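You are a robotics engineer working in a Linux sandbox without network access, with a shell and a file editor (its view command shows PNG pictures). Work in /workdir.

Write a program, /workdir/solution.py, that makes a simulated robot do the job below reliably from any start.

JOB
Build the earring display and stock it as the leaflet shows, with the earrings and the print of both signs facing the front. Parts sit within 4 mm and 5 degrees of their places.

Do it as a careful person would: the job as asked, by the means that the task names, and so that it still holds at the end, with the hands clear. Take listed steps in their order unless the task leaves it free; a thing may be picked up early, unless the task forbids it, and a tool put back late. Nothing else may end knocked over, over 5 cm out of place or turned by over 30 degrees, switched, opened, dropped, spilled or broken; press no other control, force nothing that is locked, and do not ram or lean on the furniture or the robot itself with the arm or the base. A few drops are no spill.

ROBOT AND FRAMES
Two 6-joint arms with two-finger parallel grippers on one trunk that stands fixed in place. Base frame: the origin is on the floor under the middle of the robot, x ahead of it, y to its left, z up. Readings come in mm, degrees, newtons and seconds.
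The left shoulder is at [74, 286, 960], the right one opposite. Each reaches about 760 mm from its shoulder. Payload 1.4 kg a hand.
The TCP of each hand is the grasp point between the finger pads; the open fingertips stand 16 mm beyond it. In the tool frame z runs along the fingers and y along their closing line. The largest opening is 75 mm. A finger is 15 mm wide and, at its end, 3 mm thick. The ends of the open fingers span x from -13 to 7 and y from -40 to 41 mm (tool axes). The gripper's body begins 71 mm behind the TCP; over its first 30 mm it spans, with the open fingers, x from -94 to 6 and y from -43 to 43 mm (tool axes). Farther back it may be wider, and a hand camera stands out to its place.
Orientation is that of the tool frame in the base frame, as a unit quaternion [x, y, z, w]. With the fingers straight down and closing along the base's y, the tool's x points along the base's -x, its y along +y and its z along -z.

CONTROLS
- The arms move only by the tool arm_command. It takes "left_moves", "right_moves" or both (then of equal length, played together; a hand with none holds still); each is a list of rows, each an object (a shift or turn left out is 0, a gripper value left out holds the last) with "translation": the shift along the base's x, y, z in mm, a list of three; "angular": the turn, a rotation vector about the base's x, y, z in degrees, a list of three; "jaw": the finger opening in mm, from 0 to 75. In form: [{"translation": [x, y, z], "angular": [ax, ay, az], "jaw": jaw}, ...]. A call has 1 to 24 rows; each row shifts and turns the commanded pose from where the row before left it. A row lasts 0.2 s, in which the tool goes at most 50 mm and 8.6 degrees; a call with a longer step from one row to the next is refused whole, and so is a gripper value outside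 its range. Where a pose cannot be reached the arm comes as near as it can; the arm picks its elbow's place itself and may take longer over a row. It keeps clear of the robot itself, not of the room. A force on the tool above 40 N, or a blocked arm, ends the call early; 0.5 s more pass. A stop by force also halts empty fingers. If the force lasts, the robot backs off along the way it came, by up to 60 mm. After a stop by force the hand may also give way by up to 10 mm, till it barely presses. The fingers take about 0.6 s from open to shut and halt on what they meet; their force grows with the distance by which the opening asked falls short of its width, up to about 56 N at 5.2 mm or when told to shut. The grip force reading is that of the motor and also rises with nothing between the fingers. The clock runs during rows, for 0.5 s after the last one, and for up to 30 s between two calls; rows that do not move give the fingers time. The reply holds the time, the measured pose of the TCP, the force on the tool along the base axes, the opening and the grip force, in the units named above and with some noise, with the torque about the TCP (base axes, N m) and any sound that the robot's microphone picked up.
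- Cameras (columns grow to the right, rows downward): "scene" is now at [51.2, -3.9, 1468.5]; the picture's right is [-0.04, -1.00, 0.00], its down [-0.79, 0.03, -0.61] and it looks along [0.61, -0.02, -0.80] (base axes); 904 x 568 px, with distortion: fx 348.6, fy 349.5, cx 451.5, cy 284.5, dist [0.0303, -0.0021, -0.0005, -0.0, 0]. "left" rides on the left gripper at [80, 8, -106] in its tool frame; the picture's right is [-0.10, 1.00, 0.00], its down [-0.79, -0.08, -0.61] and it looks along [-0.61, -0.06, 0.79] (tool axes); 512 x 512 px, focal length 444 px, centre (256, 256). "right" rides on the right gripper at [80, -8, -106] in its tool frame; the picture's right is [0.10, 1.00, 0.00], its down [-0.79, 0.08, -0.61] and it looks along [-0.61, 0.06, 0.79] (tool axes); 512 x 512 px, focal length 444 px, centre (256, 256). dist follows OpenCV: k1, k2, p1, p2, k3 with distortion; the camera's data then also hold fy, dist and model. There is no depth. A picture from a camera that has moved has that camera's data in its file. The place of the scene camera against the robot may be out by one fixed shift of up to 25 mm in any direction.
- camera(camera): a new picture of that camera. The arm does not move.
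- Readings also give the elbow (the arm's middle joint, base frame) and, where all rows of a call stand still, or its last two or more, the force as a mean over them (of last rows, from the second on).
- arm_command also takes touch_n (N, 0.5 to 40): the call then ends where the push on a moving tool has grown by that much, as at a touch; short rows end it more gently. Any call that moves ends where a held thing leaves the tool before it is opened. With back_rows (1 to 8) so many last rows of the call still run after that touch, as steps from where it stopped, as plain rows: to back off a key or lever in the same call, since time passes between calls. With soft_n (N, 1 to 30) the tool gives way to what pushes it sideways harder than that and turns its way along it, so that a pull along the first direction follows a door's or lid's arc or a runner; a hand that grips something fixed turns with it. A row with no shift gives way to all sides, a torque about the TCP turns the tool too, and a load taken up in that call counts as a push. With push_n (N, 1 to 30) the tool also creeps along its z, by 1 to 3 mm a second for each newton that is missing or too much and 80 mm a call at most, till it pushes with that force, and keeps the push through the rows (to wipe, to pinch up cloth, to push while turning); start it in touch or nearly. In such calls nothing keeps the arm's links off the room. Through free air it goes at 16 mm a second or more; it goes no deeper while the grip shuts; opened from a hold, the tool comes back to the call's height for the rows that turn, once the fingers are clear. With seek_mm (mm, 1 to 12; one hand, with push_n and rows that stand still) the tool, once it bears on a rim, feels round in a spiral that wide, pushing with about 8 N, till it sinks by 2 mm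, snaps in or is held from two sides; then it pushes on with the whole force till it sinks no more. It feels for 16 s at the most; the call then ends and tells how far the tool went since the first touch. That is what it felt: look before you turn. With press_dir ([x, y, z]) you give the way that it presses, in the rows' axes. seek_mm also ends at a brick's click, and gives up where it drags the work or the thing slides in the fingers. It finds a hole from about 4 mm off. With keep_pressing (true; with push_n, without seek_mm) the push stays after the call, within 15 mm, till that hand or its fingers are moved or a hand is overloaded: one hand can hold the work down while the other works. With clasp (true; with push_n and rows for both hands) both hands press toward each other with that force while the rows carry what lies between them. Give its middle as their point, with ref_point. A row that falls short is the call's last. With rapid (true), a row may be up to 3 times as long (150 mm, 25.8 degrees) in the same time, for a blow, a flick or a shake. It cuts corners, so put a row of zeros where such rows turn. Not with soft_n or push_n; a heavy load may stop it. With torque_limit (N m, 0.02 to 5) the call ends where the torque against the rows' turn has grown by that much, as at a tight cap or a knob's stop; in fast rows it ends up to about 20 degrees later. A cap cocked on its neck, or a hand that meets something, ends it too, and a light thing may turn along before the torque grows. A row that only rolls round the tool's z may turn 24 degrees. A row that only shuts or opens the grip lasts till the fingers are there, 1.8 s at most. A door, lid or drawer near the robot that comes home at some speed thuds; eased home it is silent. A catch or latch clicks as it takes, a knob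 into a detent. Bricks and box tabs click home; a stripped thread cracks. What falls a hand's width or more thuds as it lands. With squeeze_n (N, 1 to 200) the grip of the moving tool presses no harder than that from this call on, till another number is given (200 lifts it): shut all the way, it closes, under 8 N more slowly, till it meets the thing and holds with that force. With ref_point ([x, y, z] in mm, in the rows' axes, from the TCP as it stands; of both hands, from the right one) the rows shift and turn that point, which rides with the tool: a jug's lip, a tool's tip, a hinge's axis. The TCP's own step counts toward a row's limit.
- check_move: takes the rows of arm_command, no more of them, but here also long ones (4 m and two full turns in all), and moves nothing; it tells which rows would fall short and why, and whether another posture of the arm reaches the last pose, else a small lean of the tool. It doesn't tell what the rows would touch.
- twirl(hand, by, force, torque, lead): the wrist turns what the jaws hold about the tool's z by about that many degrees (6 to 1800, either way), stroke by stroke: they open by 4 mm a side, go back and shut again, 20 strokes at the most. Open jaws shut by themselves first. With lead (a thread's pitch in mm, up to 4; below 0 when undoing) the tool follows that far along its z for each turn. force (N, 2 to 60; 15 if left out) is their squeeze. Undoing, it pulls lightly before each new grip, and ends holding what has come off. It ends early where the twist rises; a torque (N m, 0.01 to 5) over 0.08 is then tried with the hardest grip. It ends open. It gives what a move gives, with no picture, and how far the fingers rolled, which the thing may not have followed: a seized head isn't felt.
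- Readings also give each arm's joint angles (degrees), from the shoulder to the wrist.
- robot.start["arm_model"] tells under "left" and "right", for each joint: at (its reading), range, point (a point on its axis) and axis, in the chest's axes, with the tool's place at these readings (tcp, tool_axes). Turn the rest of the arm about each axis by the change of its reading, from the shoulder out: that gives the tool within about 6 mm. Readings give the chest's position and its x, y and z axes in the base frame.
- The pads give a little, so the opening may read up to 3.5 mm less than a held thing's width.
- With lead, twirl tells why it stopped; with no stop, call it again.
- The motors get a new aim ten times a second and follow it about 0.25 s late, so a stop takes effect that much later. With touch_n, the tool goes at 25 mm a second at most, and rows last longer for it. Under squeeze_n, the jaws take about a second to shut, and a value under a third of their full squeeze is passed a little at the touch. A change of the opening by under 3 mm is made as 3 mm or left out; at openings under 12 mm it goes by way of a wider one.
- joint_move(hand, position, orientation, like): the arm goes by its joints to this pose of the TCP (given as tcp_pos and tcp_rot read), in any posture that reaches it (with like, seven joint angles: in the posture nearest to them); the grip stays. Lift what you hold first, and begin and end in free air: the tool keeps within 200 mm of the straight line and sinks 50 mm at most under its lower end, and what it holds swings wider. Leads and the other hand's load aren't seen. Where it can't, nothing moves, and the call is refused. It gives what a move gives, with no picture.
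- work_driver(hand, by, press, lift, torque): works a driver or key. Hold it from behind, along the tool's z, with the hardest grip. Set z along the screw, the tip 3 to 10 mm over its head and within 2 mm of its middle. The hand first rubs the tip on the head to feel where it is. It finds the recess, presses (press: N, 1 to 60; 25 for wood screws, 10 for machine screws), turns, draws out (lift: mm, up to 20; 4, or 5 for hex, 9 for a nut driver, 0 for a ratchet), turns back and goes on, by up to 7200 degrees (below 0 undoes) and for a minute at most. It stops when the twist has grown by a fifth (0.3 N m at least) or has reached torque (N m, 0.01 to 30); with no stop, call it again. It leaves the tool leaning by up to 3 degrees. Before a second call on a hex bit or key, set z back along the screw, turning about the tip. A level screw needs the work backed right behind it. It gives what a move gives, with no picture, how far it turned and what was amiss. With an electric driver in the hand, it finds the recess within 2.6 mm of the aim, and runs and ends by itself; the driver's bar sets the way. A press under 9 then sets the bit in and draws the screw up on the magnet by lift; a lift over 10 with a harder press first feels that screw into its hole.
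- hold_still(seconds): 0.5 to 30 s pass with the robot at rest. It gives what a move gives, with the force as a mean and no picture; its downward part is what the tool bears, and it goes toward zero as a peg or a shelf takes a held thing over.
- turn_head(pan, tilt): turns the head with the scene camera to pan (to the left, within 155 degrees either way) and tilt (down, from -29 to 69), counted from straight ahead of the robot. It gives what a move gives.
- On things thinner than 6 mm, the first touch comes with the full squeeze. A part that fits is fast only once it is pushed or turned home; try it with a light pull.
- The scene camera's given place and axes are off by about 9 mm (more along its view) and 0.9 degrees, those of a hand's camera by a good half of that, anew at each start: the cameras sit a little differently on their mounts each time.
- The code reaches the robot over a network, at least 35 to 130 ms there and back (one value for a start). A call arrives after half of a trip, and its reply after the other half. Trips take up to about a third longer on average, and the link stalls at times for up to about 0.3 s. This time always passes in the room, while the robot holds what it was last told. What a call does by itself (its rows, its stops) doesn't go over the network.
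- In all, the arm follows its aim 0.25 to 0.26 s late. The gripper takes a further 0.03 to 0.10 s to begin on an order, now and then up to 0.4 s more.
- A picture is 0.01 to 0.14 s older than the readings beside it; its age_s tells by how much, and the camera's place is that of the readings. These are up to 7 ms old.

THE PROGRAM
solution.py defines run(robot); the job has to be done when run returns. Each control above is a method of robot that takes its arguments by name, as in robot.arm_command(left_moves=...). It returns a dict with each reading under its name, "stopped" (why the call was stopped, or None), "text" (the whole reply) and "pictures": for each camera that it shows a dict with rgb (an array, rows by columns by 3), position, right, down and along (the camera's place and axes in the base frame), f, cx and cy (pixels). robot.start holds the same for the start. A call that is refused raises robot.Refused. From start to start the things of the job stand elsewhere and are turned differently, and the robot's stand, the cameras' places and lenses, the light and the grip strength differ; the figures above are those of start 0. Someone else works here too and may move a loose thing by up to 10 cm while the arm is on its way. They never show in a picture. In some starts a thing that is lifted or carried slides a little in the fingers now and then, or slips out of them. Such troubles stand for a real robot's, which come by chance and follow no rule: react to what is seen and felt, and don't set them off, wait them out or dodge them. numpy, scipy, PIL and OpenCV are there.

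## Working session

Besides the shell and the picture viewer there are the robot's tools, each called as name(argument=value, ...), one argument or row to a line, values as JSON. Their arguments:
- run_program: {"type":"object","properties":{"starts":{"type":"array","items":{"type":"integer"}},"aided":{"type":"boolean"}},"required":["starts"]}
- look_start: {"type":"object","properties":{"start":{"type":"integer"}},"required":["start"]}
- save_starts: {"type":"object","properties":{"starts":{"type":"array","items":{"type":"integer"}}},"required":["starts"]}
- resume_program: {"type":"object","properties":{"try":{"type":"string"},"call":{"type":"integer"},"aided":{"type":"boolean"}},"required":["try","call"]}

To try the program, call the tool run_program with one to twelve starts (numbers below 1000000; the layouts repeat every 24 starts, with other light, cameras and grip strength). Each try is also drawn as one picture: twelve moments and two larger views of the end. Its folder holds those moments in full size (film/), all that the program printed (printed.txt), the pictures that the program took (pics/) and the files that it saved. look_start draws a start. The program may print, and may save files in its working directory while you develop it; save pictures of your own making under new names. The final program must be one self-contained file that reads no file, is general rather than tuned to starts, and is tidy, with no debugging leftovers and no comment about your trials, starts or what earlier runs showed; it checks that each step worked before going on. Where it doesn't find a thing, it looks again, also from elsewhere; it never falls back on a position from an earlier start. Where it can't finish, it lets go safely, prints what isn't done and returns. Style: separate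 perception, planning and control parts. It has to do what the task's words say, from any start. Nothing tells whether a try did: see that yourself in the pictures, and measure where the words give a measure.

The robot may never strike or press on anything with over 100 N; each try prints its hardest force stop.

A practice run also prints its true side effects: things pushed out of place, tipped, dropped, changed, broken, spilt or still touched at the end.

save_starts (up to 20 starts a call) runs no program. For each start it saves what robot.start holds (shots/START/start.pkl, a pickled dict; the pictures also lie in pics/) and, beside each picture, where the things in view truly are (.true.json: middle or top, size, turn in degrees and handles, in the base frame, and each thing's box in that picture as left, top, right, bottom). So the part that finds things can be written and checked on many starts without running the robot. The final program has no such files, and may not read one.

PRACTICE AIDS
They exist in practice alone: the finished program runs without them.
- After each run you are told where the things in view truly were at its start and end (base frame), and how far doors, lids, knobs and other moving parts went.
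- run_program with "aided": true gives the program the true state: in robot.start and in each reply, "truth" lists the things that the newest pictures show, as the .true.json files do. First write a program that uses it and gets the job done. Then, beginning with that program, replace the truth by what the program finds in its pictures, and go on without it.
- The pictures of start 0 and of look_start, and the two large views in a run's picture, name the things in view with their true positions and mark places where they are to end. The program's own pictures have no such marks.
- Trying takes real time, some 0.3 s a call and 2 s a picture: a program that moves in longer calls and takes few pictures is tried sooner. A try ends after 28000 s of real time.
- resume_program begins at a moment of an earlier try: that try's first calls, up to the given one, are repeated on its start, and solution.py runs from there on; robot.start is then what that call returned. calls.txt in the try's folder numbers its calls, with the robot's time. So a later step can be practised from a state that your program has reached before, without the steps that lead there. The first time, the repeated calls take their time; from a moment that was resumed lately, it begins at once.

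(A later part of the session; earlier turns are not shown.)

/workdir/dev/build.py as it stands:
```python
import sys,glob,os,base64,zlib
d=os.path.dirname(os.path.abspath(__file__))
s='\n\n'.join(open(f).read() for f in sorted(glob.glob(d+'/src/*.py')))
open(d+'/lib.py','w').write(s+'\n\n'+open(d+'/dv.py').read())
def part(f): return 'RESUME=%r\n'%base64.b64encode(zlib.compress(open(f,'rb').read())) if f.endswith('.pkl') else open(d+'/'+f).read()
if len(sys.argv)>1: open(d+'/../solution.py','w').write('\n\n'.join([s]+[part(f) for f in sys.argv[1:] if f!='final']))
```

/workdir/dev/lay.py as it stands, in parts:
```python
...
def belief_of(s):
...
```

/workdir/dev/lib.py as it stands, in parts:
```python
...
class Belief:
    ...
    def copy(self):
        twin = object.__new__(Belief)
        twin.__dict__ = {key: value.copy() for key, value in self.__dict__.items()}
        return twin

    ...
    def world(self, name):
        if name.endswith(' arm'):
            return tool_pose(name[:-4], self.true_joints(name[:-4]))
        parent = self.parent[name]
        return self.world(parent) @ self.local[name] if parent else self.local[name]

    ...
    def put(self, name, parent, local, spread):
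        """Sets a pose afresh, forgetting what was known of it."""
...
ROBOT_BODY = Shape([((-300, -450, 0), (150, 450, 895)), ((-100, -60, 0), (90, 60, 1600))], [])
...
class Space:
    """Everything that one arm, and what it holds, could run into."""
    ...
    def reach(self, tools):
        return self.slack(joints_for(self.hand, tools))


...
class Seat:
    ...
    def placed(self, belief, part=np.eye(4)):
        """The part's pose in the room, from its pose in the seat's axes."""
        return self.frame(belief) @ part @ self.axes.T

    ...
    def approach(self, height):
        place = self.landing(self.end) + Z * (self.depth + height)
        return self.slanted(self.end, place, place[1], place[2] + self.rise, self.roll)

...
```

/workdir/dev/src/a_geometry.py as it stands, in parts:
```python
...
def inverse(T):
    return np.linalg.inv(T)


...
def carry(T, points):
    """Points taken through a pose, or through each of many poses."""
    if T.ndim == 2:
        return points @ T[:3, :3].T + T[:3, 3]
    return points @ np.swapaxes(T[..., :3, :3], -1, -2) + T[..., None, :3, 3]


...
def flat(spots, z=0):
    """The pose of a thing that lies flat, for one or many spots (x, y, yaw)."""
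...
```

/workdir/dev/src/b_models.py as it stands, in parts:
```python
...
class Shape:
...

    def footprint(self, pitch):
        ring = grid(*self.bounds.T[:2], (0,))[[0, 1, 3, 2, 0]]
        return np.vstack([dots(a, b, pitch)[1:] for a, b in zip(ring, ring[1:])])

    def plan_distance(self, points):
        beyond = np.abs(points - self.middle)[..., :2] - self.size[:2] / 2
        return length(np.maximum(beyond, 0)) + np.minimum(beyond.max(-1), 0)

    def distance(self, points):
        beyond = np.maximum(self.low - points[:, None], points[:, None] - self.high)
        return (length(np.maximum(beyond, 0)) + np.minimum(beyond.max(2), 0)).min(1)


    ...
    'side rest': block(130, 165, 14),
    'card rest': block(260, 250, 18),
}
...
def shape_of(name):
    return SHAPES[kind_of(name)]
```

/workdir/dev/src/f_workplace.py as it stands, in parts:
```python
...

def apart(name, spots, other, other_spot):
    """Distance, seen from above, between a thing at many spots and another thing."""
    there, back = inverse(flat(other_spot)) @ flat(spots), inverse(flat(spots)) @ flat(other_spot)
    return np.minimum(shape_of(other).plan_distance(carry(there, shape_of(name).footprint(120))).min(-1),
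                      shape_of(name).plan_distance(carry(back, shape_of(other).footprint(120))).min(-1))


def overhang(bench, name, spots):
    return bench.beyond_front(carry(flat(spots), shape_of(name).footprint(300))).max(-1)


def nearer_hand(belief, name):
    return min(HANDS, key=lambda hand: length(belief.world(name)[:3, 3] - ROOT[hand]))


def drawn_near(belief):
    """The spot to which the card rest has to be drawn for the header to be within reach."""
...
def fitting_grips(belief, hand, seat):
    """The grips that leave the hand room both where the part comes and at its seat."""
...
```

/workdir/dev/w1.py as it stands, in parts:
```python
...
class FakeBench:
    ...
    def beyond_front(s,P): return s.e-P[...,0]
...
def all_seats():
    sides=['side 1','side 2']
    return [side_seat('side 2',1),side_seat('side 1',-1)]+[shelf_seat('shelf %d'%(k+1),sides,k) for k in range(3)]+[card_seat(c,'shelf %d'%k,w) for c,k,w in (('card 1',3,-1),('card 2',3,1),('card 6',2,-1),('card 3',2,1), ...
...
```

View /tmp/s.png

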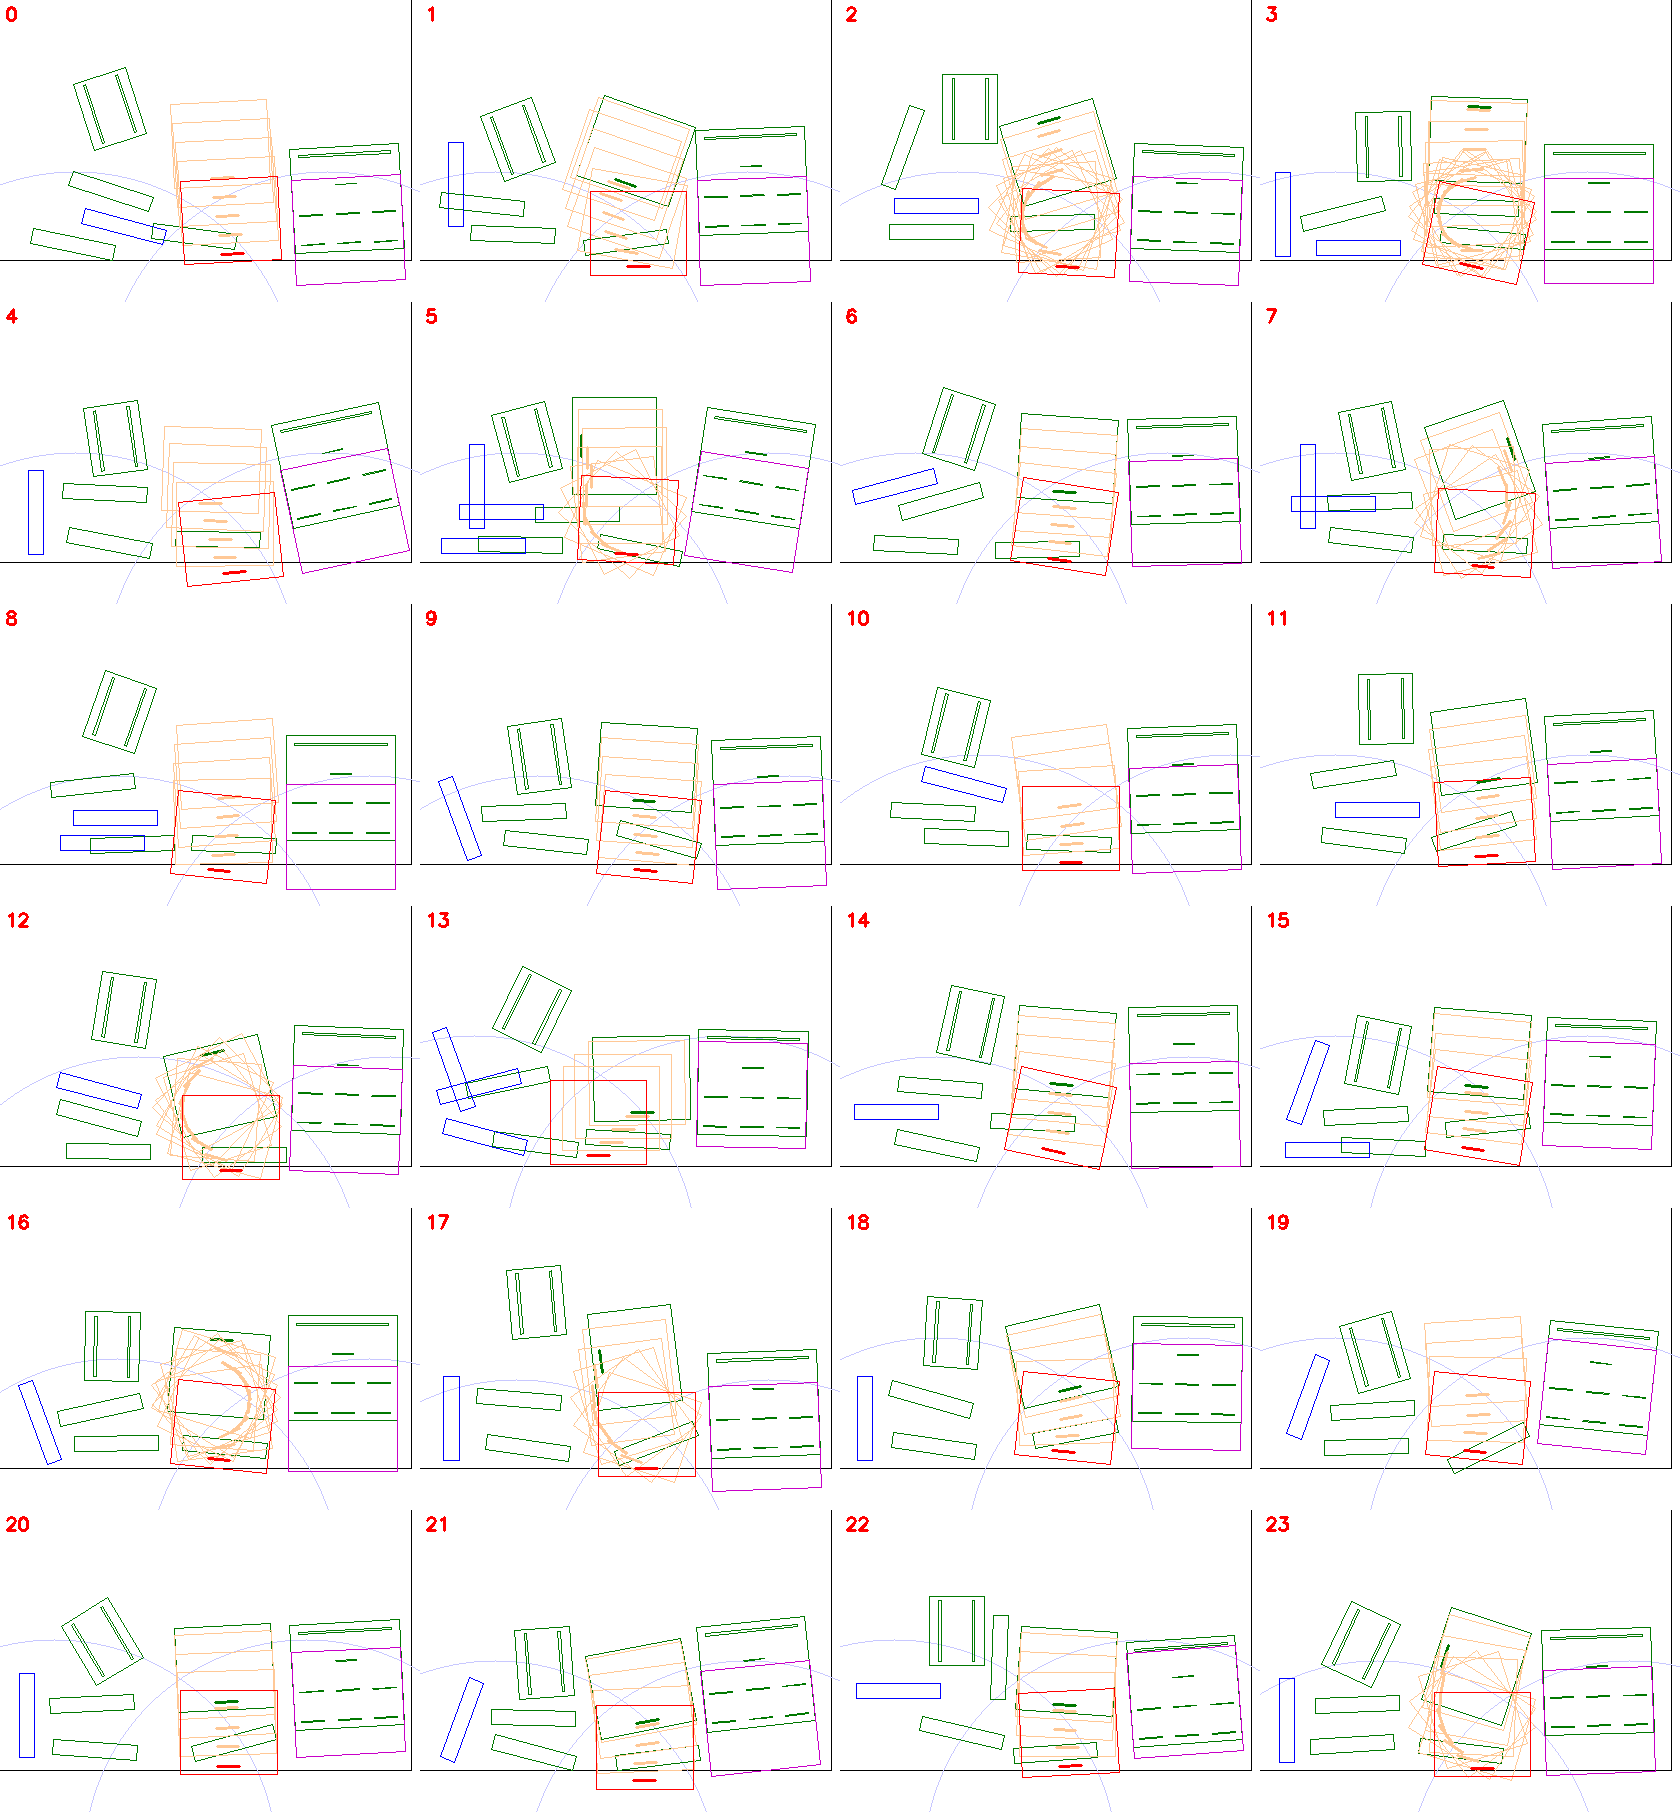

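```bash
cd /workdir/dev; python3 - <<'EOF'
def sub(p,a,b,n=1):
    s=open(p).read(); assert a in s,(p,a); open(p,'w').write(s.replace(a,b) if n==0 else s.replace(a,b,n))
p='src/f_workplace.py'
s=open(p).read(); a=s.index('def apart('); b=s.index('def nearer_hand')
s=s[:a]+'''def apart(name, spots, other, other_spot):
    """The widest gap, seen from above, between a thing at many spots and another thing; below zero if they overlap."""
    def one_way(box, visitor, T):
        points = carry(T, shape_of(visitor).footprint())[..., :2]
        return (np.maximum(points.min(-2), -points.max(-2)) - shape_of(box).size[:2] / 2).max(-1)

    return np.maximum(one_way(other, name, inverse(flat(other_spot)) @ flat(spots)),
                      one_way(name, other, flat(spots * (0, 0, -1)) @ flat((other_spot - spots * (1, 1, 0)))))


def overhang(bench, name, spots):
    return bench.beyond_front(carry(flat(spots), shape_of(name).footprint())).max(-1)


'''+s[b:]
open(p,'w').write(s)
p='src/b_models.py'
sub(p,'def footprint(self, pitch):','def footprint(self, pitch=1000):')
s=open(p).read(); a=s.index('    def plan_distance'); b=s.index('    def distance(')
open(p,'w').write(s[:a]+s[b:])
EOF
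python3 build.py; cat > w2.py <<'EOF'
from w1 import *
for s,spots in ((4,[(385,-70,-84),(430,-40,-90),(440,-40,-96)]),(3,[(445,-40,-102),(480,-50,-90),(480,-50,-99)]),(8,[(445,50,-96),(480,40,-96)])):
  for SR in (500,470):
    import lib; lib.SIGN_REACH=SR
    B,e,r=belief_of(s)
    for spot in spots:
        plan=B.copy(); plan.local['base']=flat(spot); plan.local['card rest']=flat(drawn_near(B)); out=''
        for seat in all_seats():
            hand='right' if plan.parent[seat.name]=='card rest' else 'left'; g,c,o=fitting_grips(plan,hand,seat)
            T=np.array([seat.placed(plan,p) for p in (seat.approach(25),np.eye(4))])[:,None]@g; sl=Space(plan,hand,ROBOT_BODY,alone=True).reach(T).min(0)
            out+=' %s:%d(%d)'%(seat.name[:2],sl.max(),np.degrees(np.arccos(-g[sl.argmax(),2,2]))) if len(g) else ' %s:--'%seat.name[:2]
            plan.put(seat.name,seat.parent,inverse(plan.world(seat.parent))@seat.placed(plan),np.zeros(6))
        print(s,SR,spot,out)
EOF
python3 w2.py
```

```text
4 500 (385, -70, -84)  si:31(59) si:55(40) sh:59(40) sh:47(40) sh:-- ca:22(24) ca:7(0) ca:3(7) ca:23(32) ca:45(24) ca:38(7) pr:48(0) he:7(24)
4 500 (430, -40, -90)  si:40(59) si:60(40) sh:51(40) sh:35(40) sh:-- ca:13(24) ca:-4(7) ca:-3(7) ca:12(32) ca:48(24) ca:30(7) pr:55(15) he:-12(24)
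4 500 (440, -40, -96)  si:45(59) si:61(40) sh:44(40) sh:26(40) sh:-- ca:13(24) ca:-6(7) ca:-9(7) ca:5(32) ca:50(24) ca:28(7) pr:55(15) he:-11(24)
4 470 (385, -70, -84)  si:31(59) si:55(40) sh:59(40) sh:47(40) sh:-- ca:22(24) ca:6(0) ca:3(7) ca:23(32) ca:45(24) ca:37(7) pr:48(0) he:11(32)
4 470 (430, -40, -90)  si:40(59) si:60(40) sh:51(40) sh:35(40) sh:-- ca:11(24) ca:-4(7) ca:-3(7) ca:12(32) ca:48(24) ca:29(7) pr:55(15) he:3(32)
4 470 (440, -40, -96)  si:45(59) si:61(40) sh:44(40) sh:26(40) sh:-- ca:10(24) ca:-6(7) ca:-9(7) ca:5(32) ca:50(24) ca:27(7) pr:55(15) he:0(24)
3 500 (445, -40, -102)  si:51(50) si:62(40) sh:38(40) sh:-- sh:-- ca:42(40) ca:33(32) ca:20(15) ca:21(7) ca:53(24) ca:57(32) pr:56(15) he:16(40)
3 500 (480, -50, -90)  si:36(59) si:60(40) sh:41(40) sh:-- sh:-- ca:13(40) ca:10(32) ca:2(15) ca:17(40) ca:46(32) ca:48(32) pr:54(24) he:-19(32)
3 500 (480, -50, -99)  si:47(59) si:64(50) sh:31(40) sh:-- sh:-- ca:28(40) ca:22(32) ca:0(15) ca:14(7) ca:49(32) ca:53(32) pr:58(24) he:0(32)
3 470 (445, -40, -102)  si:51(50) si:62(40) sh:38(40) sh:-- sh:-- ca:42(40) ca:24(24) ca:8(7) ca:12(0) ca:53(24) ca:57(32) pr:56(15) he:21(40)
3 470 (480, -50, -90)  si:36(59) si:60(40) sh:41(40) sh:-- sh:-- ca:13(40) ca:-1(24) ca:0(7) ca:17(40) ca:46(32) ca:48(32) pr:54(24) he:-16(32)
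3 470 (480, -50, -99)  si:47(59) si:64(50) sh:31(40) sh:-- sh:-- ca:28(40) ca:13(24) ca:-8(7) ca:5(40) ca:49(32) ca:53(32) pr:58(24) he:4(32)
8 500 (445, 50, -96)  si:56(50) si:30(59) sh:45(40) sh:29(40) sh:-- ca:18(40) ca:37(40) ca:32(32) ca:43(32) ca:55(32) ca:53(40) pr:60(24) he:34(56)
8 500 (480, 40, -96)  si:56(50) si:39(59) sh:39(40) sh:19(40) sh:-- ca:-13(40) ca:20(40) ca:16(32) ca:37(32) ca:52(32) ca:51(40) pr:56(24) he:12(56)
8 470 (445, 50, -96)  si:56(50) si:30(59) sh:45(40) sh:29(40) sh:-- ca:18(40) ca:37(40) ca:32(32) ca:42(32) ca:55(32) ca:53(40) pr:60(24) he:34(56)
8 470 (480, 40, -96)  si:56(50) si:39(59) sh:39(40) sh:19(40) sh:-- ca:-13(40) ca:20(40) ca:16(32) ca:36(32) ca:52(32) ca:51(40) pr:56(24) he:12(56)
```

```bash
cd /workdir; ls; ls dev dev/src; wc -l dev/src/*; cat dev/build.py
```

```text
dev
pics
runs
shots
solution.py
start0
dev:
a2.py
build.py
cal1.pkl
cal2.pkl
cal3.pkl
dv.py
e1.py
e2.py
e3.py
e4.py
e5.py
e6.py
e7.py
e8.py
e9.py
f0.py
f1.py
f2.py
fan.py
g0.py
geo0.py
geo1.py
jl.py
k1.py
k2.py
k3.py
kin0.py
lay.py
layouts.pkl
lib.py
m0.py
m1.py
m2.py
m3.py
m4.py
m5.py
m6.py
m7.py
mounts.pkl
p1.py
pathchk.py
placed.pkl
reach.py
rec.py
rf.py
sheet.py
src
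t0.py
t1.py
t2.py
tl.py
v0.py
w1.py
w2.py
xlib.py

dev/src:
a_geometry.py
b_models.py
c_belief.py
d_vision.py
f_planning.py
f_seats.py
f_workplace.py
g_control.py
h_skills.py
  106 dev/src/a_geometry.py
  265 dev/src/b_models.py
  163 dev/src/c_belief.py
  244 dev/src/d_vision.py
  194 dev/src/f_planning.py
   98 dev/src/f_seats.py
  151 dev/src/f_workplace.py
  172 dev/src/g_control.py
  299 dev/src/h_skills.py
 1692 total
import sys,glob,os,base64,zlib
d=os.path.dirname(os.path.abspath(__file__))
s='\n\n'.join(open(f).read() for f in sorted(glob.glob(d+'/src/*.py')))
open(d+'/lib.py','w').write(s+'\n\n'+open(d+'/dv.py').read())
def part(f): return 'RESUME=%r\n'%base64.b64encode(zlib.compress(open(f,'rb').read())) if f.endswith('.pkl') else open(d+'/'+f).read()
if len(sys.argv)>1: open(d+'/../solution.py','w').write('\n\n'.join([s]+[part(f) for f in sys.argv[1:] if f!='final']))
```

```bash
cd /workdir/dev; cat src/a_geometry.py src/b_models.py src/c_belief.py
```

```text
"""Builds the earring display and stocks it as the leaflet shows.

Lengths are in mm and angles in degrees.  A pose is a 4 x 4 matrix; a small change of a pose
is six numbers (shift, rotation vector) in the pose's own axes.
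"""
import itertools

import cv2
import numpy as np
from scipy.spatial.distance import cdist
from scipy.spatial.transform import Rotation

X, Y, Z = np.eye(3)
RAD = np.pi / 180
RANDOM = np.random.default_rng(0)


class Setback(Exception):
    """A step did not work out; it may be tried again."""


# ======================================================================================
# Geometry
# ======================================================================================

def pose(place=(0, 0, 0), axes=None):
    T = np.eye(4)
    T[:3, 3] = place
    if axes is not None:
        T[:3, :3] = axes
    return T


def shift(x=0, y=0, z=0):
    return pose((x, y, z))


def turn(axis, angle):
    return nudge(np.r_[0, 0, 0, np.multiply(axis, angle)])


def nudge(change):
    return pose(change[:3], Rotation.from_rotvec(change[3:], degrees=True).as_matrix())


def turn_about(point, axis, angle):
    return pose(point) @ turn(axis, angle) @ pose(-np.asarray(point))


def inverse(T):
    return np.linalg.inv(T)


def gap(A, B):
    """The change that takes pose A to pose B."""
    D = inverse(A) @ B
    return np.r_[D[:3, 3], Rotation.from_matrix(D[:3, :3]).as_rotvec(degrees=True)]


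def between(A, B, steps):
    """Poses on the straight way from A to B, without A itself."""
    return np.array([A @ nudge(gap(A, B) * k / steps) for k in range(1, steps + 1)])


def carry(T, points):
    """Points taken through a pose, or through each of many poses."""
    if T.ndim == 2:
        return points @ T[:3, :3].T + T[:3, 3]
    return points @ np.swapaxes(T[..., :3, :3], -1, -2) + T[..., None, :3, 3]


def transfer(T):
    """Turns a small change of some pose P into the same change, told in the pose P @ T."""
    M = np.zeros((6, 6))
    M[:3, :3] = M[3:, 3:] = T[:3, :3].T
    M[:3, 3:] = T[:3, :3].T @ np.cross(np.eye(3), T[:3, 3]).T * RAD
    return M


def flat(spots, z=0):
    """The pose of a thing that lies flat, for one or many spots (x, y, yaw)."""
    x, y, yaw = np.moveaxis(np.asarray(spots, float), -1, 0)
    T = np.tile(shift(z=z), x.shape + (1, 1))
    cos, sin = np.cos(yaw * RAD), np.sin(yaw * RAD)
    T[..., 0, 0], T[..., 0, 1], T[..., 0, 3], T[..., 1, 0], T[..., 1, 1], T[..., 1, 3] = cos, -sin, x, sin, cos, y
    return T


def spot_of(T):
    return np.array([T[0, 3], T[1, 3], np.degrees(np.arctan2(T[1, 0], T[0, 0]))])


def wrap(angle, period=360):
    return (angle + period / 2) % period - period / 2


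def length(vectors):
    return np.linalg.norm(vectors, axis=-1)


def grid(*spans):
    return np.array(list(itertools.product(*spans)), float)


def dots(a, b, pitch):
    return np.linspace(a, b, int(np.ceil(length(np.subtract(b, a)) / pitch)) + 1)
# ======================================================================================
# Model of the robot
# ======================================================================================
# Joints: heading, shoulder, elbow, wrist pitch, wrist yaw, roll.

HANDS = ('left', 'right')
SIGN = {'left': 1, 'right': -1}
OTHER = {'left': 'right', 'right': 'left'}
ROOT = {hand: np.array([60., 300 * SIGN[hand], 960]) for hand in HANDS}
SHOULDER_OUT, UPPER_ARM, FOREARM, WRIST, ELBOW_SET = 20., 264., 252.24, 74., 13.76
HUB = np.array([-44., 0, -166.3])
JOINT_LOW = np.array([-110, -80, 24, -87, -87, -117.])
JOINT_HIGH = np.array([110, 115, 168, 87, 87, 117.])
MOUNT = {'left': nudge([79.6, 7.7, -106.2, -28.43, -31.34, 91.76]),
         'right': nudge([79.6, -7.7, -106.2, -30.57, -27.72, 81.08])}
FOCAL, PIXELS = 444.4, 512
TIP = 15.
WIDE_OPEN = 75.


def arm_links(hand, q):
    """Tool pose, and the shoulder, elbow, wrist and wrist motor, for one or many postures."""
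    heading, shoulder, elbow, pitch, yaw, roll = np.moveaxis(np.radians(q), -1, 0)[..., None]
    out = np.cos(heading) * X + np.sin(heading) * Y
    side = np.cos(heading) * Y - np.sin(heading) * X

    def lean(angle):
        return np.sin(angle) * out + np.cos(angle) * Z

    at_shoulder = ROOT[hand] + SHOULDER_OUT * out
    at_elbow = at_shoulder + UPPER_ARM * lean(shoulder)
    at_wrist = at_elbow + FOREARM * lean(shoulder + elbow - ELBOW_SET * RAD)
    link, inward = lean(shoulder + elbow + pitch), lean(shoulder + elbow + pitch + np.pi / 2)
    hub = at_wrist + WRIST * link
    z = np.cos(yaw) * link + np.sin(yaw) * side
    across = np.cos(yaw) * side - np.sin(yaw) * link
    x = np.cos(roll) * inward + np.sin(roll) * across
    y = np.cos(roll) * across - np.sin(roll) * inward
    T = np.zeros(x.shape[:-1] + (4, 4))
    T[..., :3, :] = np.stack([x, y, z, hub - HUB[0] * x - HUB[2] * z], -1)
    T[..., 3, 3] = 1
    return T, at_shoulder, at_elbow, at_wrist, hub - 68 * inward


def tool_pose(hand, q):
    return arm_links(hand, q)[0]


def joints_for(hand, T):
    """The posture for one or many tool poses; the elbow goes below its range if out of reach."""
    x, z = T[..., :3, 0], T[..., :3, 2]
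    hub = T[..., :3, 3] + T[..., :3, :3] @ HUB - ROOT[hand]
    heading = np.arctan2(hub[..., 1], hub[..., 0])[..., None]
    out = np.cos(heading) * X + np.sin(heading) * Y
    side = np.cos(heading) * Y - np.sin(heading) * X
    pitch = np.arctan2((z * out).sum(-1), z[..., 2]) % (2 * np.pi)
    yaw = np.arcsin(np.clip((z * side).sum(-1), -1, 1))
    r = (hub * out).sum(-1) - WRIST * np.sin(pitch) - SHOULDER_OUT
    h = hub[..., 2] - WRIST * np.cos(pitch)
    cosine = (r * r + h * h - UPPER_ARM ** 2 - FOREARM ** 2) / (2 * UPPER_ARM * FOREARM)
    bend = np.arccos(np.clip(cosine, -1, 1)) - np.maximum(cosine - 1, 0)
    shoulder = np.arctan2(r, h) - np.arctan2(FOREARM * np.sin(bend), UPPER_ARM + FOREARM * np.cos(bend))
    elbow = bend + ELBOW_SET * RAD
    inward = np.cos(pitch)[..., None] * out - np.sin(pitch)[..., None] * Z
    roll = np.arctan2((x * np.cross(z, inward)).sum(-1), (x * inward).sum(-1))
    return np.degrees(np.stack([heading[..., 0], shoulder, elbow, pitch - shoulder - elbow, yaw, roll], -1))


def joint_slack(q):
    return np.minimum(q - JOINT_LOW, JOINT_HIGH - q).min(-1)


def jacobian(hand, q):
    """Change of the tool pose for one degree of each joint."""
    T = tool_pose(hand, np.vstack([q, q + 1e-3 * np.eye(6)]))
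    D = inverse(T[0]) @ T[1:]
    return np.vstack([D[:, :3, 3].T, np.array([D[:, 2, 1], D[:, 0, 2], D[:, 1, 0]]) / RAD]) * 1e3


def leverage(hand, q, point):
    """The joint torques, in N mm, for a force at a point and a torque."""
    T, J = tool_pose(hand, q), jacobian(hand, q)
    turning = (T[:3, :3] @ J[3:]).T
    return np.c_[(T[:3, :3] @ J[:3]).T / RAD + np.cross(turning, point - T[:3, 3]), turning]


def sag(hand, q):
    """How far the links give under their own weight, which the motors do not read."""
    T, _, elbow, wrist, _ = arm_links(hand, q)
    out = np.stack([np.cos(q[..., 0] * RAD), np.sin(q[..., 0] * RAD)], -1)
    palm = T[..., :3, 3] + T[..., :3, :3] @ [-28, 0, -119]
    r = [((p - ROOT[hand])[..., :2] * out).sum(-1) for p in (elbow, wrist, palm)]
    give = np.zeros(q.shape)
    give[..., 1] = 6e-4 * (1.2 * r[0] + .9 * r[1] + r[2])
    give[..., 3] = 4e-3 * (r[2] - r[1])
    return give


# A finger in tool axes, y counted outward from its pad: rows of (z, x from, x to, thickness).
FINGER = np.array([[15, -5.5, 6.5, 2.7], [-13, -31, 6.5, 7.5], [-52, -91, 6.5, 24], [-68, -93, 7, 28]])
PALM = grid((-84, 3), (-43, 43), (-90, -55))


def finger_points():
    points = []
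    for a, b in zip(FINGER, FINGER[1:]):
        for z, x0, x1, thick in dots(a, b, 6 if a[0] > 0 else 13)[int(a[0] < 0):]:
            points += [(x0, 0, z), (x1, 0, z), *dots((x0, thick, z), (x1, thick, z), 11)]
    return np.array(points)


FINGER_POINTS = finger_points()
HAND_BALLS = np.array([*[(x, y, -78, 14) for x in (-73, -54, -35, -15) for y in (-32, -11, 11, 32)],
                       *[(-44, 0, z, 31) for z in range(-105, -200, -18)], (-83, 0, -100, 19),
                       *[(x, 0, -128, 9) for x in range(-5, 80, 12)], (88, 0, -117, 25)], float)


def finger_pair(points, opening):
    outward = points + (0, opening / 2, 0)
    return [outward, outward * (1, -1, 1)]


def arm_balls(hand, q):
    """Centres and radii of balls that cover the links behind the hand."""
    _, shoulder, elbow, wrist, motor = arm_links(hand, q)
    centres = [motor, *np.linspace(wrist, elbow, 7), *np.linspace(elbow, shoulder, 5)[1:]]
    return np.stack(centres, -2), np.array([46, 45, 36, 36, 38, 40, 44, 52, 44, 44, 46, 55.])


def hand_cloud(tool, opening):
    """Centres and radii of balls that stand for the hand."""
    fingers = np.vstack(finger_pair(FINGER_POINTS, opening))
    return carry(tool, np.vstack([fingers, HAND_BALLS[:, :3]])), np.r_[np.zeros(len(fingers)), HAND_BALLS[:, 3]]


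def arm_cloud(hand, q, opening):
    (points, radii), (links, link_radii) = hand_cloud(tool_pose(hand, q), opening), arm_balls(hand, q)
    return np.concatenate([points, links], -2), np.r_[radii, link_radii]


def hand_hulls(opening):
    """Convex pieces, in tool axes, of the fingers and the palm."""
    rings = [grid((x0, x1), (0, thick), (z,)) for z, x0, x1, thick in FINGER]
    return [PALM] + [hull for a, b in zip(rings, rings[1:]) for hull in finger_pair(np.vstack([a, b]), opening)]


# ======================================================================================
# Models of the parts
# ======================================================================================
# A part's origin is the middle of its underside; x runs to the viewer's right, y to the back.

class Shape:
    """Boxes for clearance and occlusion, and dots along the edges that a camera can see."""

    def __init__(self, boxes, edges):
        self.low, self.high = np.array(boxes, float).transpose(1, 0, 2)
        self.bounds = np.array([self.low.min(0), self.high.max(0)])
        self.middle, self.size = self.bounds.mean(0), self.bounds[1] - self.bounds[0]
        rows = []
        for number, (a, b, face, other_face, rim) in enumerate(edges):
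            if other_face[2] > face[2]:
                face, other_face = other_face, face
            count = max(1, round(length(b - a) / (3 if length(b - a) < 80 else 4.5) - .5))
            rows += [np.r_[point, (b - a) / length(b - a), face, other_face, rim, number]
                     for point in np.linspace(a, b, count + 2)[1:-1]]
        rows = np.reshape(rows, (-1, 14))
        self.points, self.tangent, self.face, self.other_face = np.split(rows[:, :12], 4, axis=1)
        self.rim, self.edge = rows[:, 12] > 0, rows[:, 13].astype(int)

    def hides(self, eye, points):
        ray = (points - eye)[:, None] + 1e-9
        a, b = (self.low - eye) / ray, (self.high - eye) / ray
        enter, leave = np.minimum(a, b).max(2), np.maximum(a, b).min(2)
        return ((enter < leave) & (enter < 1) & (leave > 0)).any(1)

    def footprint(self, pitch=1000):
        ring = grid(*self.bounds.T[:2], (0,))[[0, 1, 3, 2, 0]]
        return np.vstack([dots(a, b, pitch)[1:] for a, b in zip(ring, ring[1:])])

    def distance(self, points):
        beyond = np.maximum(self.low - points[:, None], points[:, None] - self.high)
        return (length(np.maximum(beyond, 0)) + np.minimum(beyond.max(2), 0)).min(1)


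def box_edges(low, high):
    edges, span, axes = [], np.array([low, high], float), np.eye(3)
    for k, a, b in itertools.product(range(3), (0, 1), (0, 1)):
        i, j = (k + 1) % 3, (k + 2) % 3
        ends = span.copy()
        ends[:, i], ends[:, j] = span[a, i], span[b, j]
        edges.append((*ends, axes[i] * (2 * a - 1), axes[j] * (2 * b - 1), False))
    return edges


def rim_edges(middle, width, depth, up=Z):
    edges = []
    for (normal, along, a, b), way in itertools.product(((X, Y, width, depth), (Y, X, depth, width)), (-1, 1)):
        centre = middle + way * normal * a / 2
        edges.append((centre - along * b / 2, centre + along * b / 2, up, -way * normal, True))
    return edges


def block(width, depth, height, slots=()):
    box = (-width / 2, -depth / 2, 0), (width / 2, depth / 2, height)
    rims = [edge for x, y, w, d in slots for edge in rim_edges(np.array([x, y, height]), w, d)]
    return Shape([box], box_edges(*box) + rims)


SIDE_X, SIDE_Y, PRICE_Y, CARD_X = 85., 17., -80., 37.
STEP_FRONT = (-72, -29.4, 13.1, 53.1)
STEP_TOP = (31.8, 73.8, 115.8)
TENON_Y, TENON_LENGTH, TENON_HEIGHT = (-52, -9.6, 32.8), 14.8, 12.
NOTCH_Y, NOTCH_WIDTH, NOTCH_FLOOR, POST_TOP = 63.3, 6.5, 199.5, 215.


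def stepped_side():
    outline, boxes = [(-72, 0)], []
    for front, back, top, middle in zip(STEP_FRONT, STEP_FRONT[1:], STEP_TOP, TENON_Y):
        a, b, tip = middle - TENON_LENGTH / 2, middle + TENON_LENGTH / 2, top + TENON_HEIGHT
        outline += [(front, top), (a, top), (a, tip), (b, tip), (b, top), (back, top)]
        boxes += [((-3, front, 0), (3, 72, top)), ((-3, a, top), (3, b, tip))]
    front, a, b = STEP_FRONT[3], NOTCH_Y - NOTCH_WIDTH / 2, NOTCH_Y + NOTCH_WIDTH / 2
    outline += [(front, POST_TOP), (a, POST_TOP), (a, NOTCH_FLOOR), (b, NOTCH_FLOOR), (b, POST_TOP),
                (72, POST_TOP), (72, 0)]
    boxes += [((-3, front, 0), (3, 72, NOTCH_FLOOR)), ((-3, front, 0), (3, a, POST_TOP)),
              ((-3, b, 0), (3, 72, POST_TOP))]
    points = np.c_[np.zeros(len(outline)), outline]
    ways = np.roll(points, -1, 0) - points
    normals = np.cross(X, ways / length(ways)[:, None])
    edges = []
    for k, point in enumerate(points):
        edges += [(point + 3 * face, point + ways[k] + 3 * face, normals[k], face, False) for face in (X, -X)]
        if np.cross(ways[k - 1], ways[k])[0] < 0:
            edges.append((point - 3 * X, point + 3 * X, normals[k - 1], normals[k], False))
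    return Shape(boxes, edges)


SHAPES = {
    'base': block(230, 200, 20, [(-SIDE_X, SIDE_Y, 7, 146), (SIDE_X, SIDE_Y, 7, 146), (0, PRICE_Y, 52, 3)]),
    'side': stepped_side(),
    'shelf': block(200, 36, 12, [slot for way in (-1, 1)
                                 for slot in ((way * SIDE_X, 0, 7, 17), (way * CARD_X, 0, 57, 3))]),
    'card': block(55, 2, 60),
    'price': block(50, 2, 42),
    'header': block(220, 5, 44),
    'side rest': block(130, 165, 14),
    'card rest': block(260, 250, 18),
}

# How the parts come: name, rest, and place in that rest.
SUPPLY = [('side 1', 'side rest', shift(-40, 0, 4)), ('side 2', 'side rest', shift(40, 0, 4)),
          *[(f'card {3 * row + column + 1}', 'card rest', shift(87 * (column - 1), 70 * row - 105.5, 4))
            for row in range(2) for column in range(3)],
          ('price', 'card rest', shift(0, 35, 4)), ('header', 'card rest', shift(0, 105.5, 4))]
# The leaflet's cards, left and right, from the bottom shelf up.
STOCK = (('pink', 'teal'), ('white', 'pink'), ('teal', 'white'))
SLOT_DEPTH = {'side': 12., 'price': 12., 'card': 9.}


def kind_of(name):
    return name.rstrip(' 0123456789')


def shape_of(name):
    return SHAPES[kind_of(name)]
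# ======================================================================================
# Perception: what is believed about the robot and the things
# ======================================================================================

JOINT_OFFSET_SPREAD = np.array([.9, .9, 1.4, 2.2, 1.8, 2.3])
TOOL_SPREAD = np.array([1.3, 1.3, 1.3, .25, .25, .25])
MOUNT_SPREAD = np.array([4, 4, 4, .3, .3, .3])
BACKLASH = np.array([.1, 0, 0, 0, .05, .05])
PLAY = np.array([.13, .07, .07, .15, .15, .2])
FLEX = np.array([.06, .06, .08, .5, .5, .5]) / 1000
FORCE_SPREAD = np.array([1.2, 1.2, 2.5])
BENCH_HEIGHT, BENCH_SPREAD = 740., 6.


def lying(place, yaw):
    """Spread of a thing that lies flat on the table."""
    return np.array([place, place, .03, .01, .01, yaw])


class Belief:
    """A tree of poses with one joint Gaussian error (an extended Kalman filter).

    The six numbers of '<hand> arm' are the offsets of its joint readings.  '<hand>' is the
    tool, whose own small error fades as the arm moves, and '<hand> camera' rides on it.
    """

    def __init__(self):
        self.parent, self.local, self.rows = {}, {}, {}
        self.cov = np.zeros((0, 0))
        self.read, self.offset, self.lost_motion, self.opening = {}, {}, {}, {}
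        self.put('table', None, shift(z=BENCH_HEIGHT), [0, 0, BENCH_SPREAD, 0, 0, 0])
        for hand in HANDS:
            self.offset[hand], self.lost_motion[hand] = np.zeros(6), np.zeros(6)
            self.put(f'{hand} arm', None, np.eye(4), JOINT_OFFSET_SPREAD)
            self.put(hand, f'{hand} arm', np.eye(4), TOOL_SPREAD)
            self.put(f'{hand} camera', hand, MOUNT[hand], MOUNT_SPREAD)

    def copy(self):
        twin = object.__new__(Belief)
        twin.__dict__ = {key: value.copy() for key, value in self.__dict__.items()}
        return twin

    def adopt(self, other):
        self.__dict__ = other.__dict__

    def things(self):
        return [name for name in self.parent if kind_of(name) in SHAPES]

    def riders(self, name):
        """Everything that stands in, or is held by, the named thing or hand."""
        direct = [other for other in self.things() if self.parent[other] == name]
        return direct + [rider for other in direct for rider in self.riders(other)]

    def true_joints(self, hand):
        q = self.read[hand]
        return q + self.offset[hand] + sag(hand, q) + self.lost_motion[hand]

    def as_read(self, hand, q):
        return q - self.offset[hand] - sag(hand, q)

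    def world(self, name):
        if name.endswith(' arm'):
            return tool_pose(name[:-4], self.true_joints(name[:-4]))
        parent = self.parent[name]
        return self.world(parent) @ self.local[name] if parent else self.local[name]

    def spot(self, name):
        return spot_of(self.world(name))

    def on_table(self, spots):
        return flat(spots, self.local['table'][2, 3])

    def relative(self, name, frame):
        return inverse(self.world(frame)) @ self.world(name)

    def sensitivity(self, name, frame=None):
        """How the pose, absolute or against a frame, changes with the whole state."""
        if frame:
            return self.sensitivity(name) - transfer(self.relative(name, frame)) @ self.sensitivity(frame)
        parent = self.parent[name]
        J = transfer(self.local[name]) @ self.sensitivity(parent) if parent else np.zeros((6, len(self.cov)))
        J[:, self.rows[name]] = jacobian(name[:-4], self.true_joints(name[:-4])) if name.endswith(' arm') \
            else np.eye(6)
        return J

    def spread(self, name, frame=None):
        J = self.sensitivity(name, frame)
        return np.sqrt(np.einsum('ij,jk,ik->i', J, self.cov, J).clip(0))

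    def put(self, name, parent, local, spread):
        """Sets a pose afresh, forgetting what was known of it."""
        if name not in self.rows:
            self.rows[name] = slice(len(self.cov), len(self.cov) + 6)
            self.cov = np.pad(self.cov, (0, 6))
        self.parent[name], self.local[name] = parent, local
        self.cov[self.rows[name]] = self.cov[:, self.rows[name]] = 0
        self.loosen(name, spread)

    def loosen(self, name, spread, about=(0, 0, 0)):
        """Allows for a thing having shifted, and turned about a point of its own."""
        root = transfer(inverse(pose(about))) * spread
        self.cov[self.rows[name], self.rows[name]] += root @ root.T

    def allow_slip(self, name, amount):
        """Allows for a held thing having slid and turned between the pads."""
        across = X if kind_of(name) == 'side' else Y
        self.loosen(name, amount * np.r_[.6 - .55 * across, .1 + 1.2 * across], inverse(self.local[name])[:3, 3])

    def loosen_together(self, changes):
        """Allows for several things having made these changes in step."""
        change = np.zeros(len(self.cov))
        for name, own in changes.items():
            change[self.rows[name]] = own
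        self.cov += np.outer(change, change)

    def strain(self, hand, point):
        """Allows for the arm having bent under a change of the force at a point."""
        bending = FLEX[:, None] * leverage(hand, self.true_joints(hand), point)[:, :3] * FORCE_SPREAD
        self.loosen_joints(hand, np.c_[bending, np.diag(PLAY)])
        self.loosen(hand, .3 * TOOL_SPREAD)

    def loosen_joints(self, hand, changes):
        root = jacobian(hand, self.true_joints(hand)) @ changes
        self.cov[self.rows[hand], self.rows[hand]] += root @ root.T

    def hand_over(self, name, parent):
        """Hangs a thing on another parent without moving it."""
        F = np.eye(len(self.cov))
        F[self.rows[name]] = self.sensitivity(name, parent)
        self.local[name], self.parent[name] = self.relative(name, parent), parent
        self.cov = F @ self.cov @ F.T

    def set_joints(self, hand, q):
        step = q - self.read.get(hand, q)
        self.read[hand] = q
        self.lost_motion[hand] = np.clip(self.lost_motion[hand] - step, -BACKLASH, BACKLASH)
        moved = max(0, length(step) - .1)
        keep = np.exp(-moved / 40 - .03 * min(moved, 1))
        self.local[hand] = nudge(keep * gap(np.eye(4), self.local[hand]))
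        self.cov[self.rows[hand]] *= keep
        self.cov[:, self.rows[hand]] *= keep
        self.loosen(hand, TOOL_SPREAD * np.sqrt(1 - keep ** 2))
        self.loosen_joints(hand, np.diag(keep * np.minimum(np.abs(step), PLAY)))

    def changed(self, change):
        twin = self.copy()
        for name, rows in self.rows.items():
            if name.endswith(' arm'):
                twin.offset[name[:-4]] = self.offset[name[:-4]] + change[rows]
            elif np.abs(change[rows]).max() > 1e-6:
                twin.local[name] = self.local[name] @ nudge(change[rows])
        return twin

    def cov_root(self):
        values, vectors = np.linalg.eigh(self.cov)
        return (vectors * np.sqrt(values.clip(0)))[:, values > 1e-7]

    def impose(self, name, frame, local, spread):
        """Takes in that a thing has this pose against a frame, within the spread."""
        J = self.sensitivity(name, frame)
        gain = self.cov @ J.T @ inverse(J @ self.cov @ J.T + np.diag(np.square(spread)))
        self.adopt(self.changed(gain @ gap(self.relative(name, frame), local)))
        self.cov = self.cov - gain @ J @ self.cov
```

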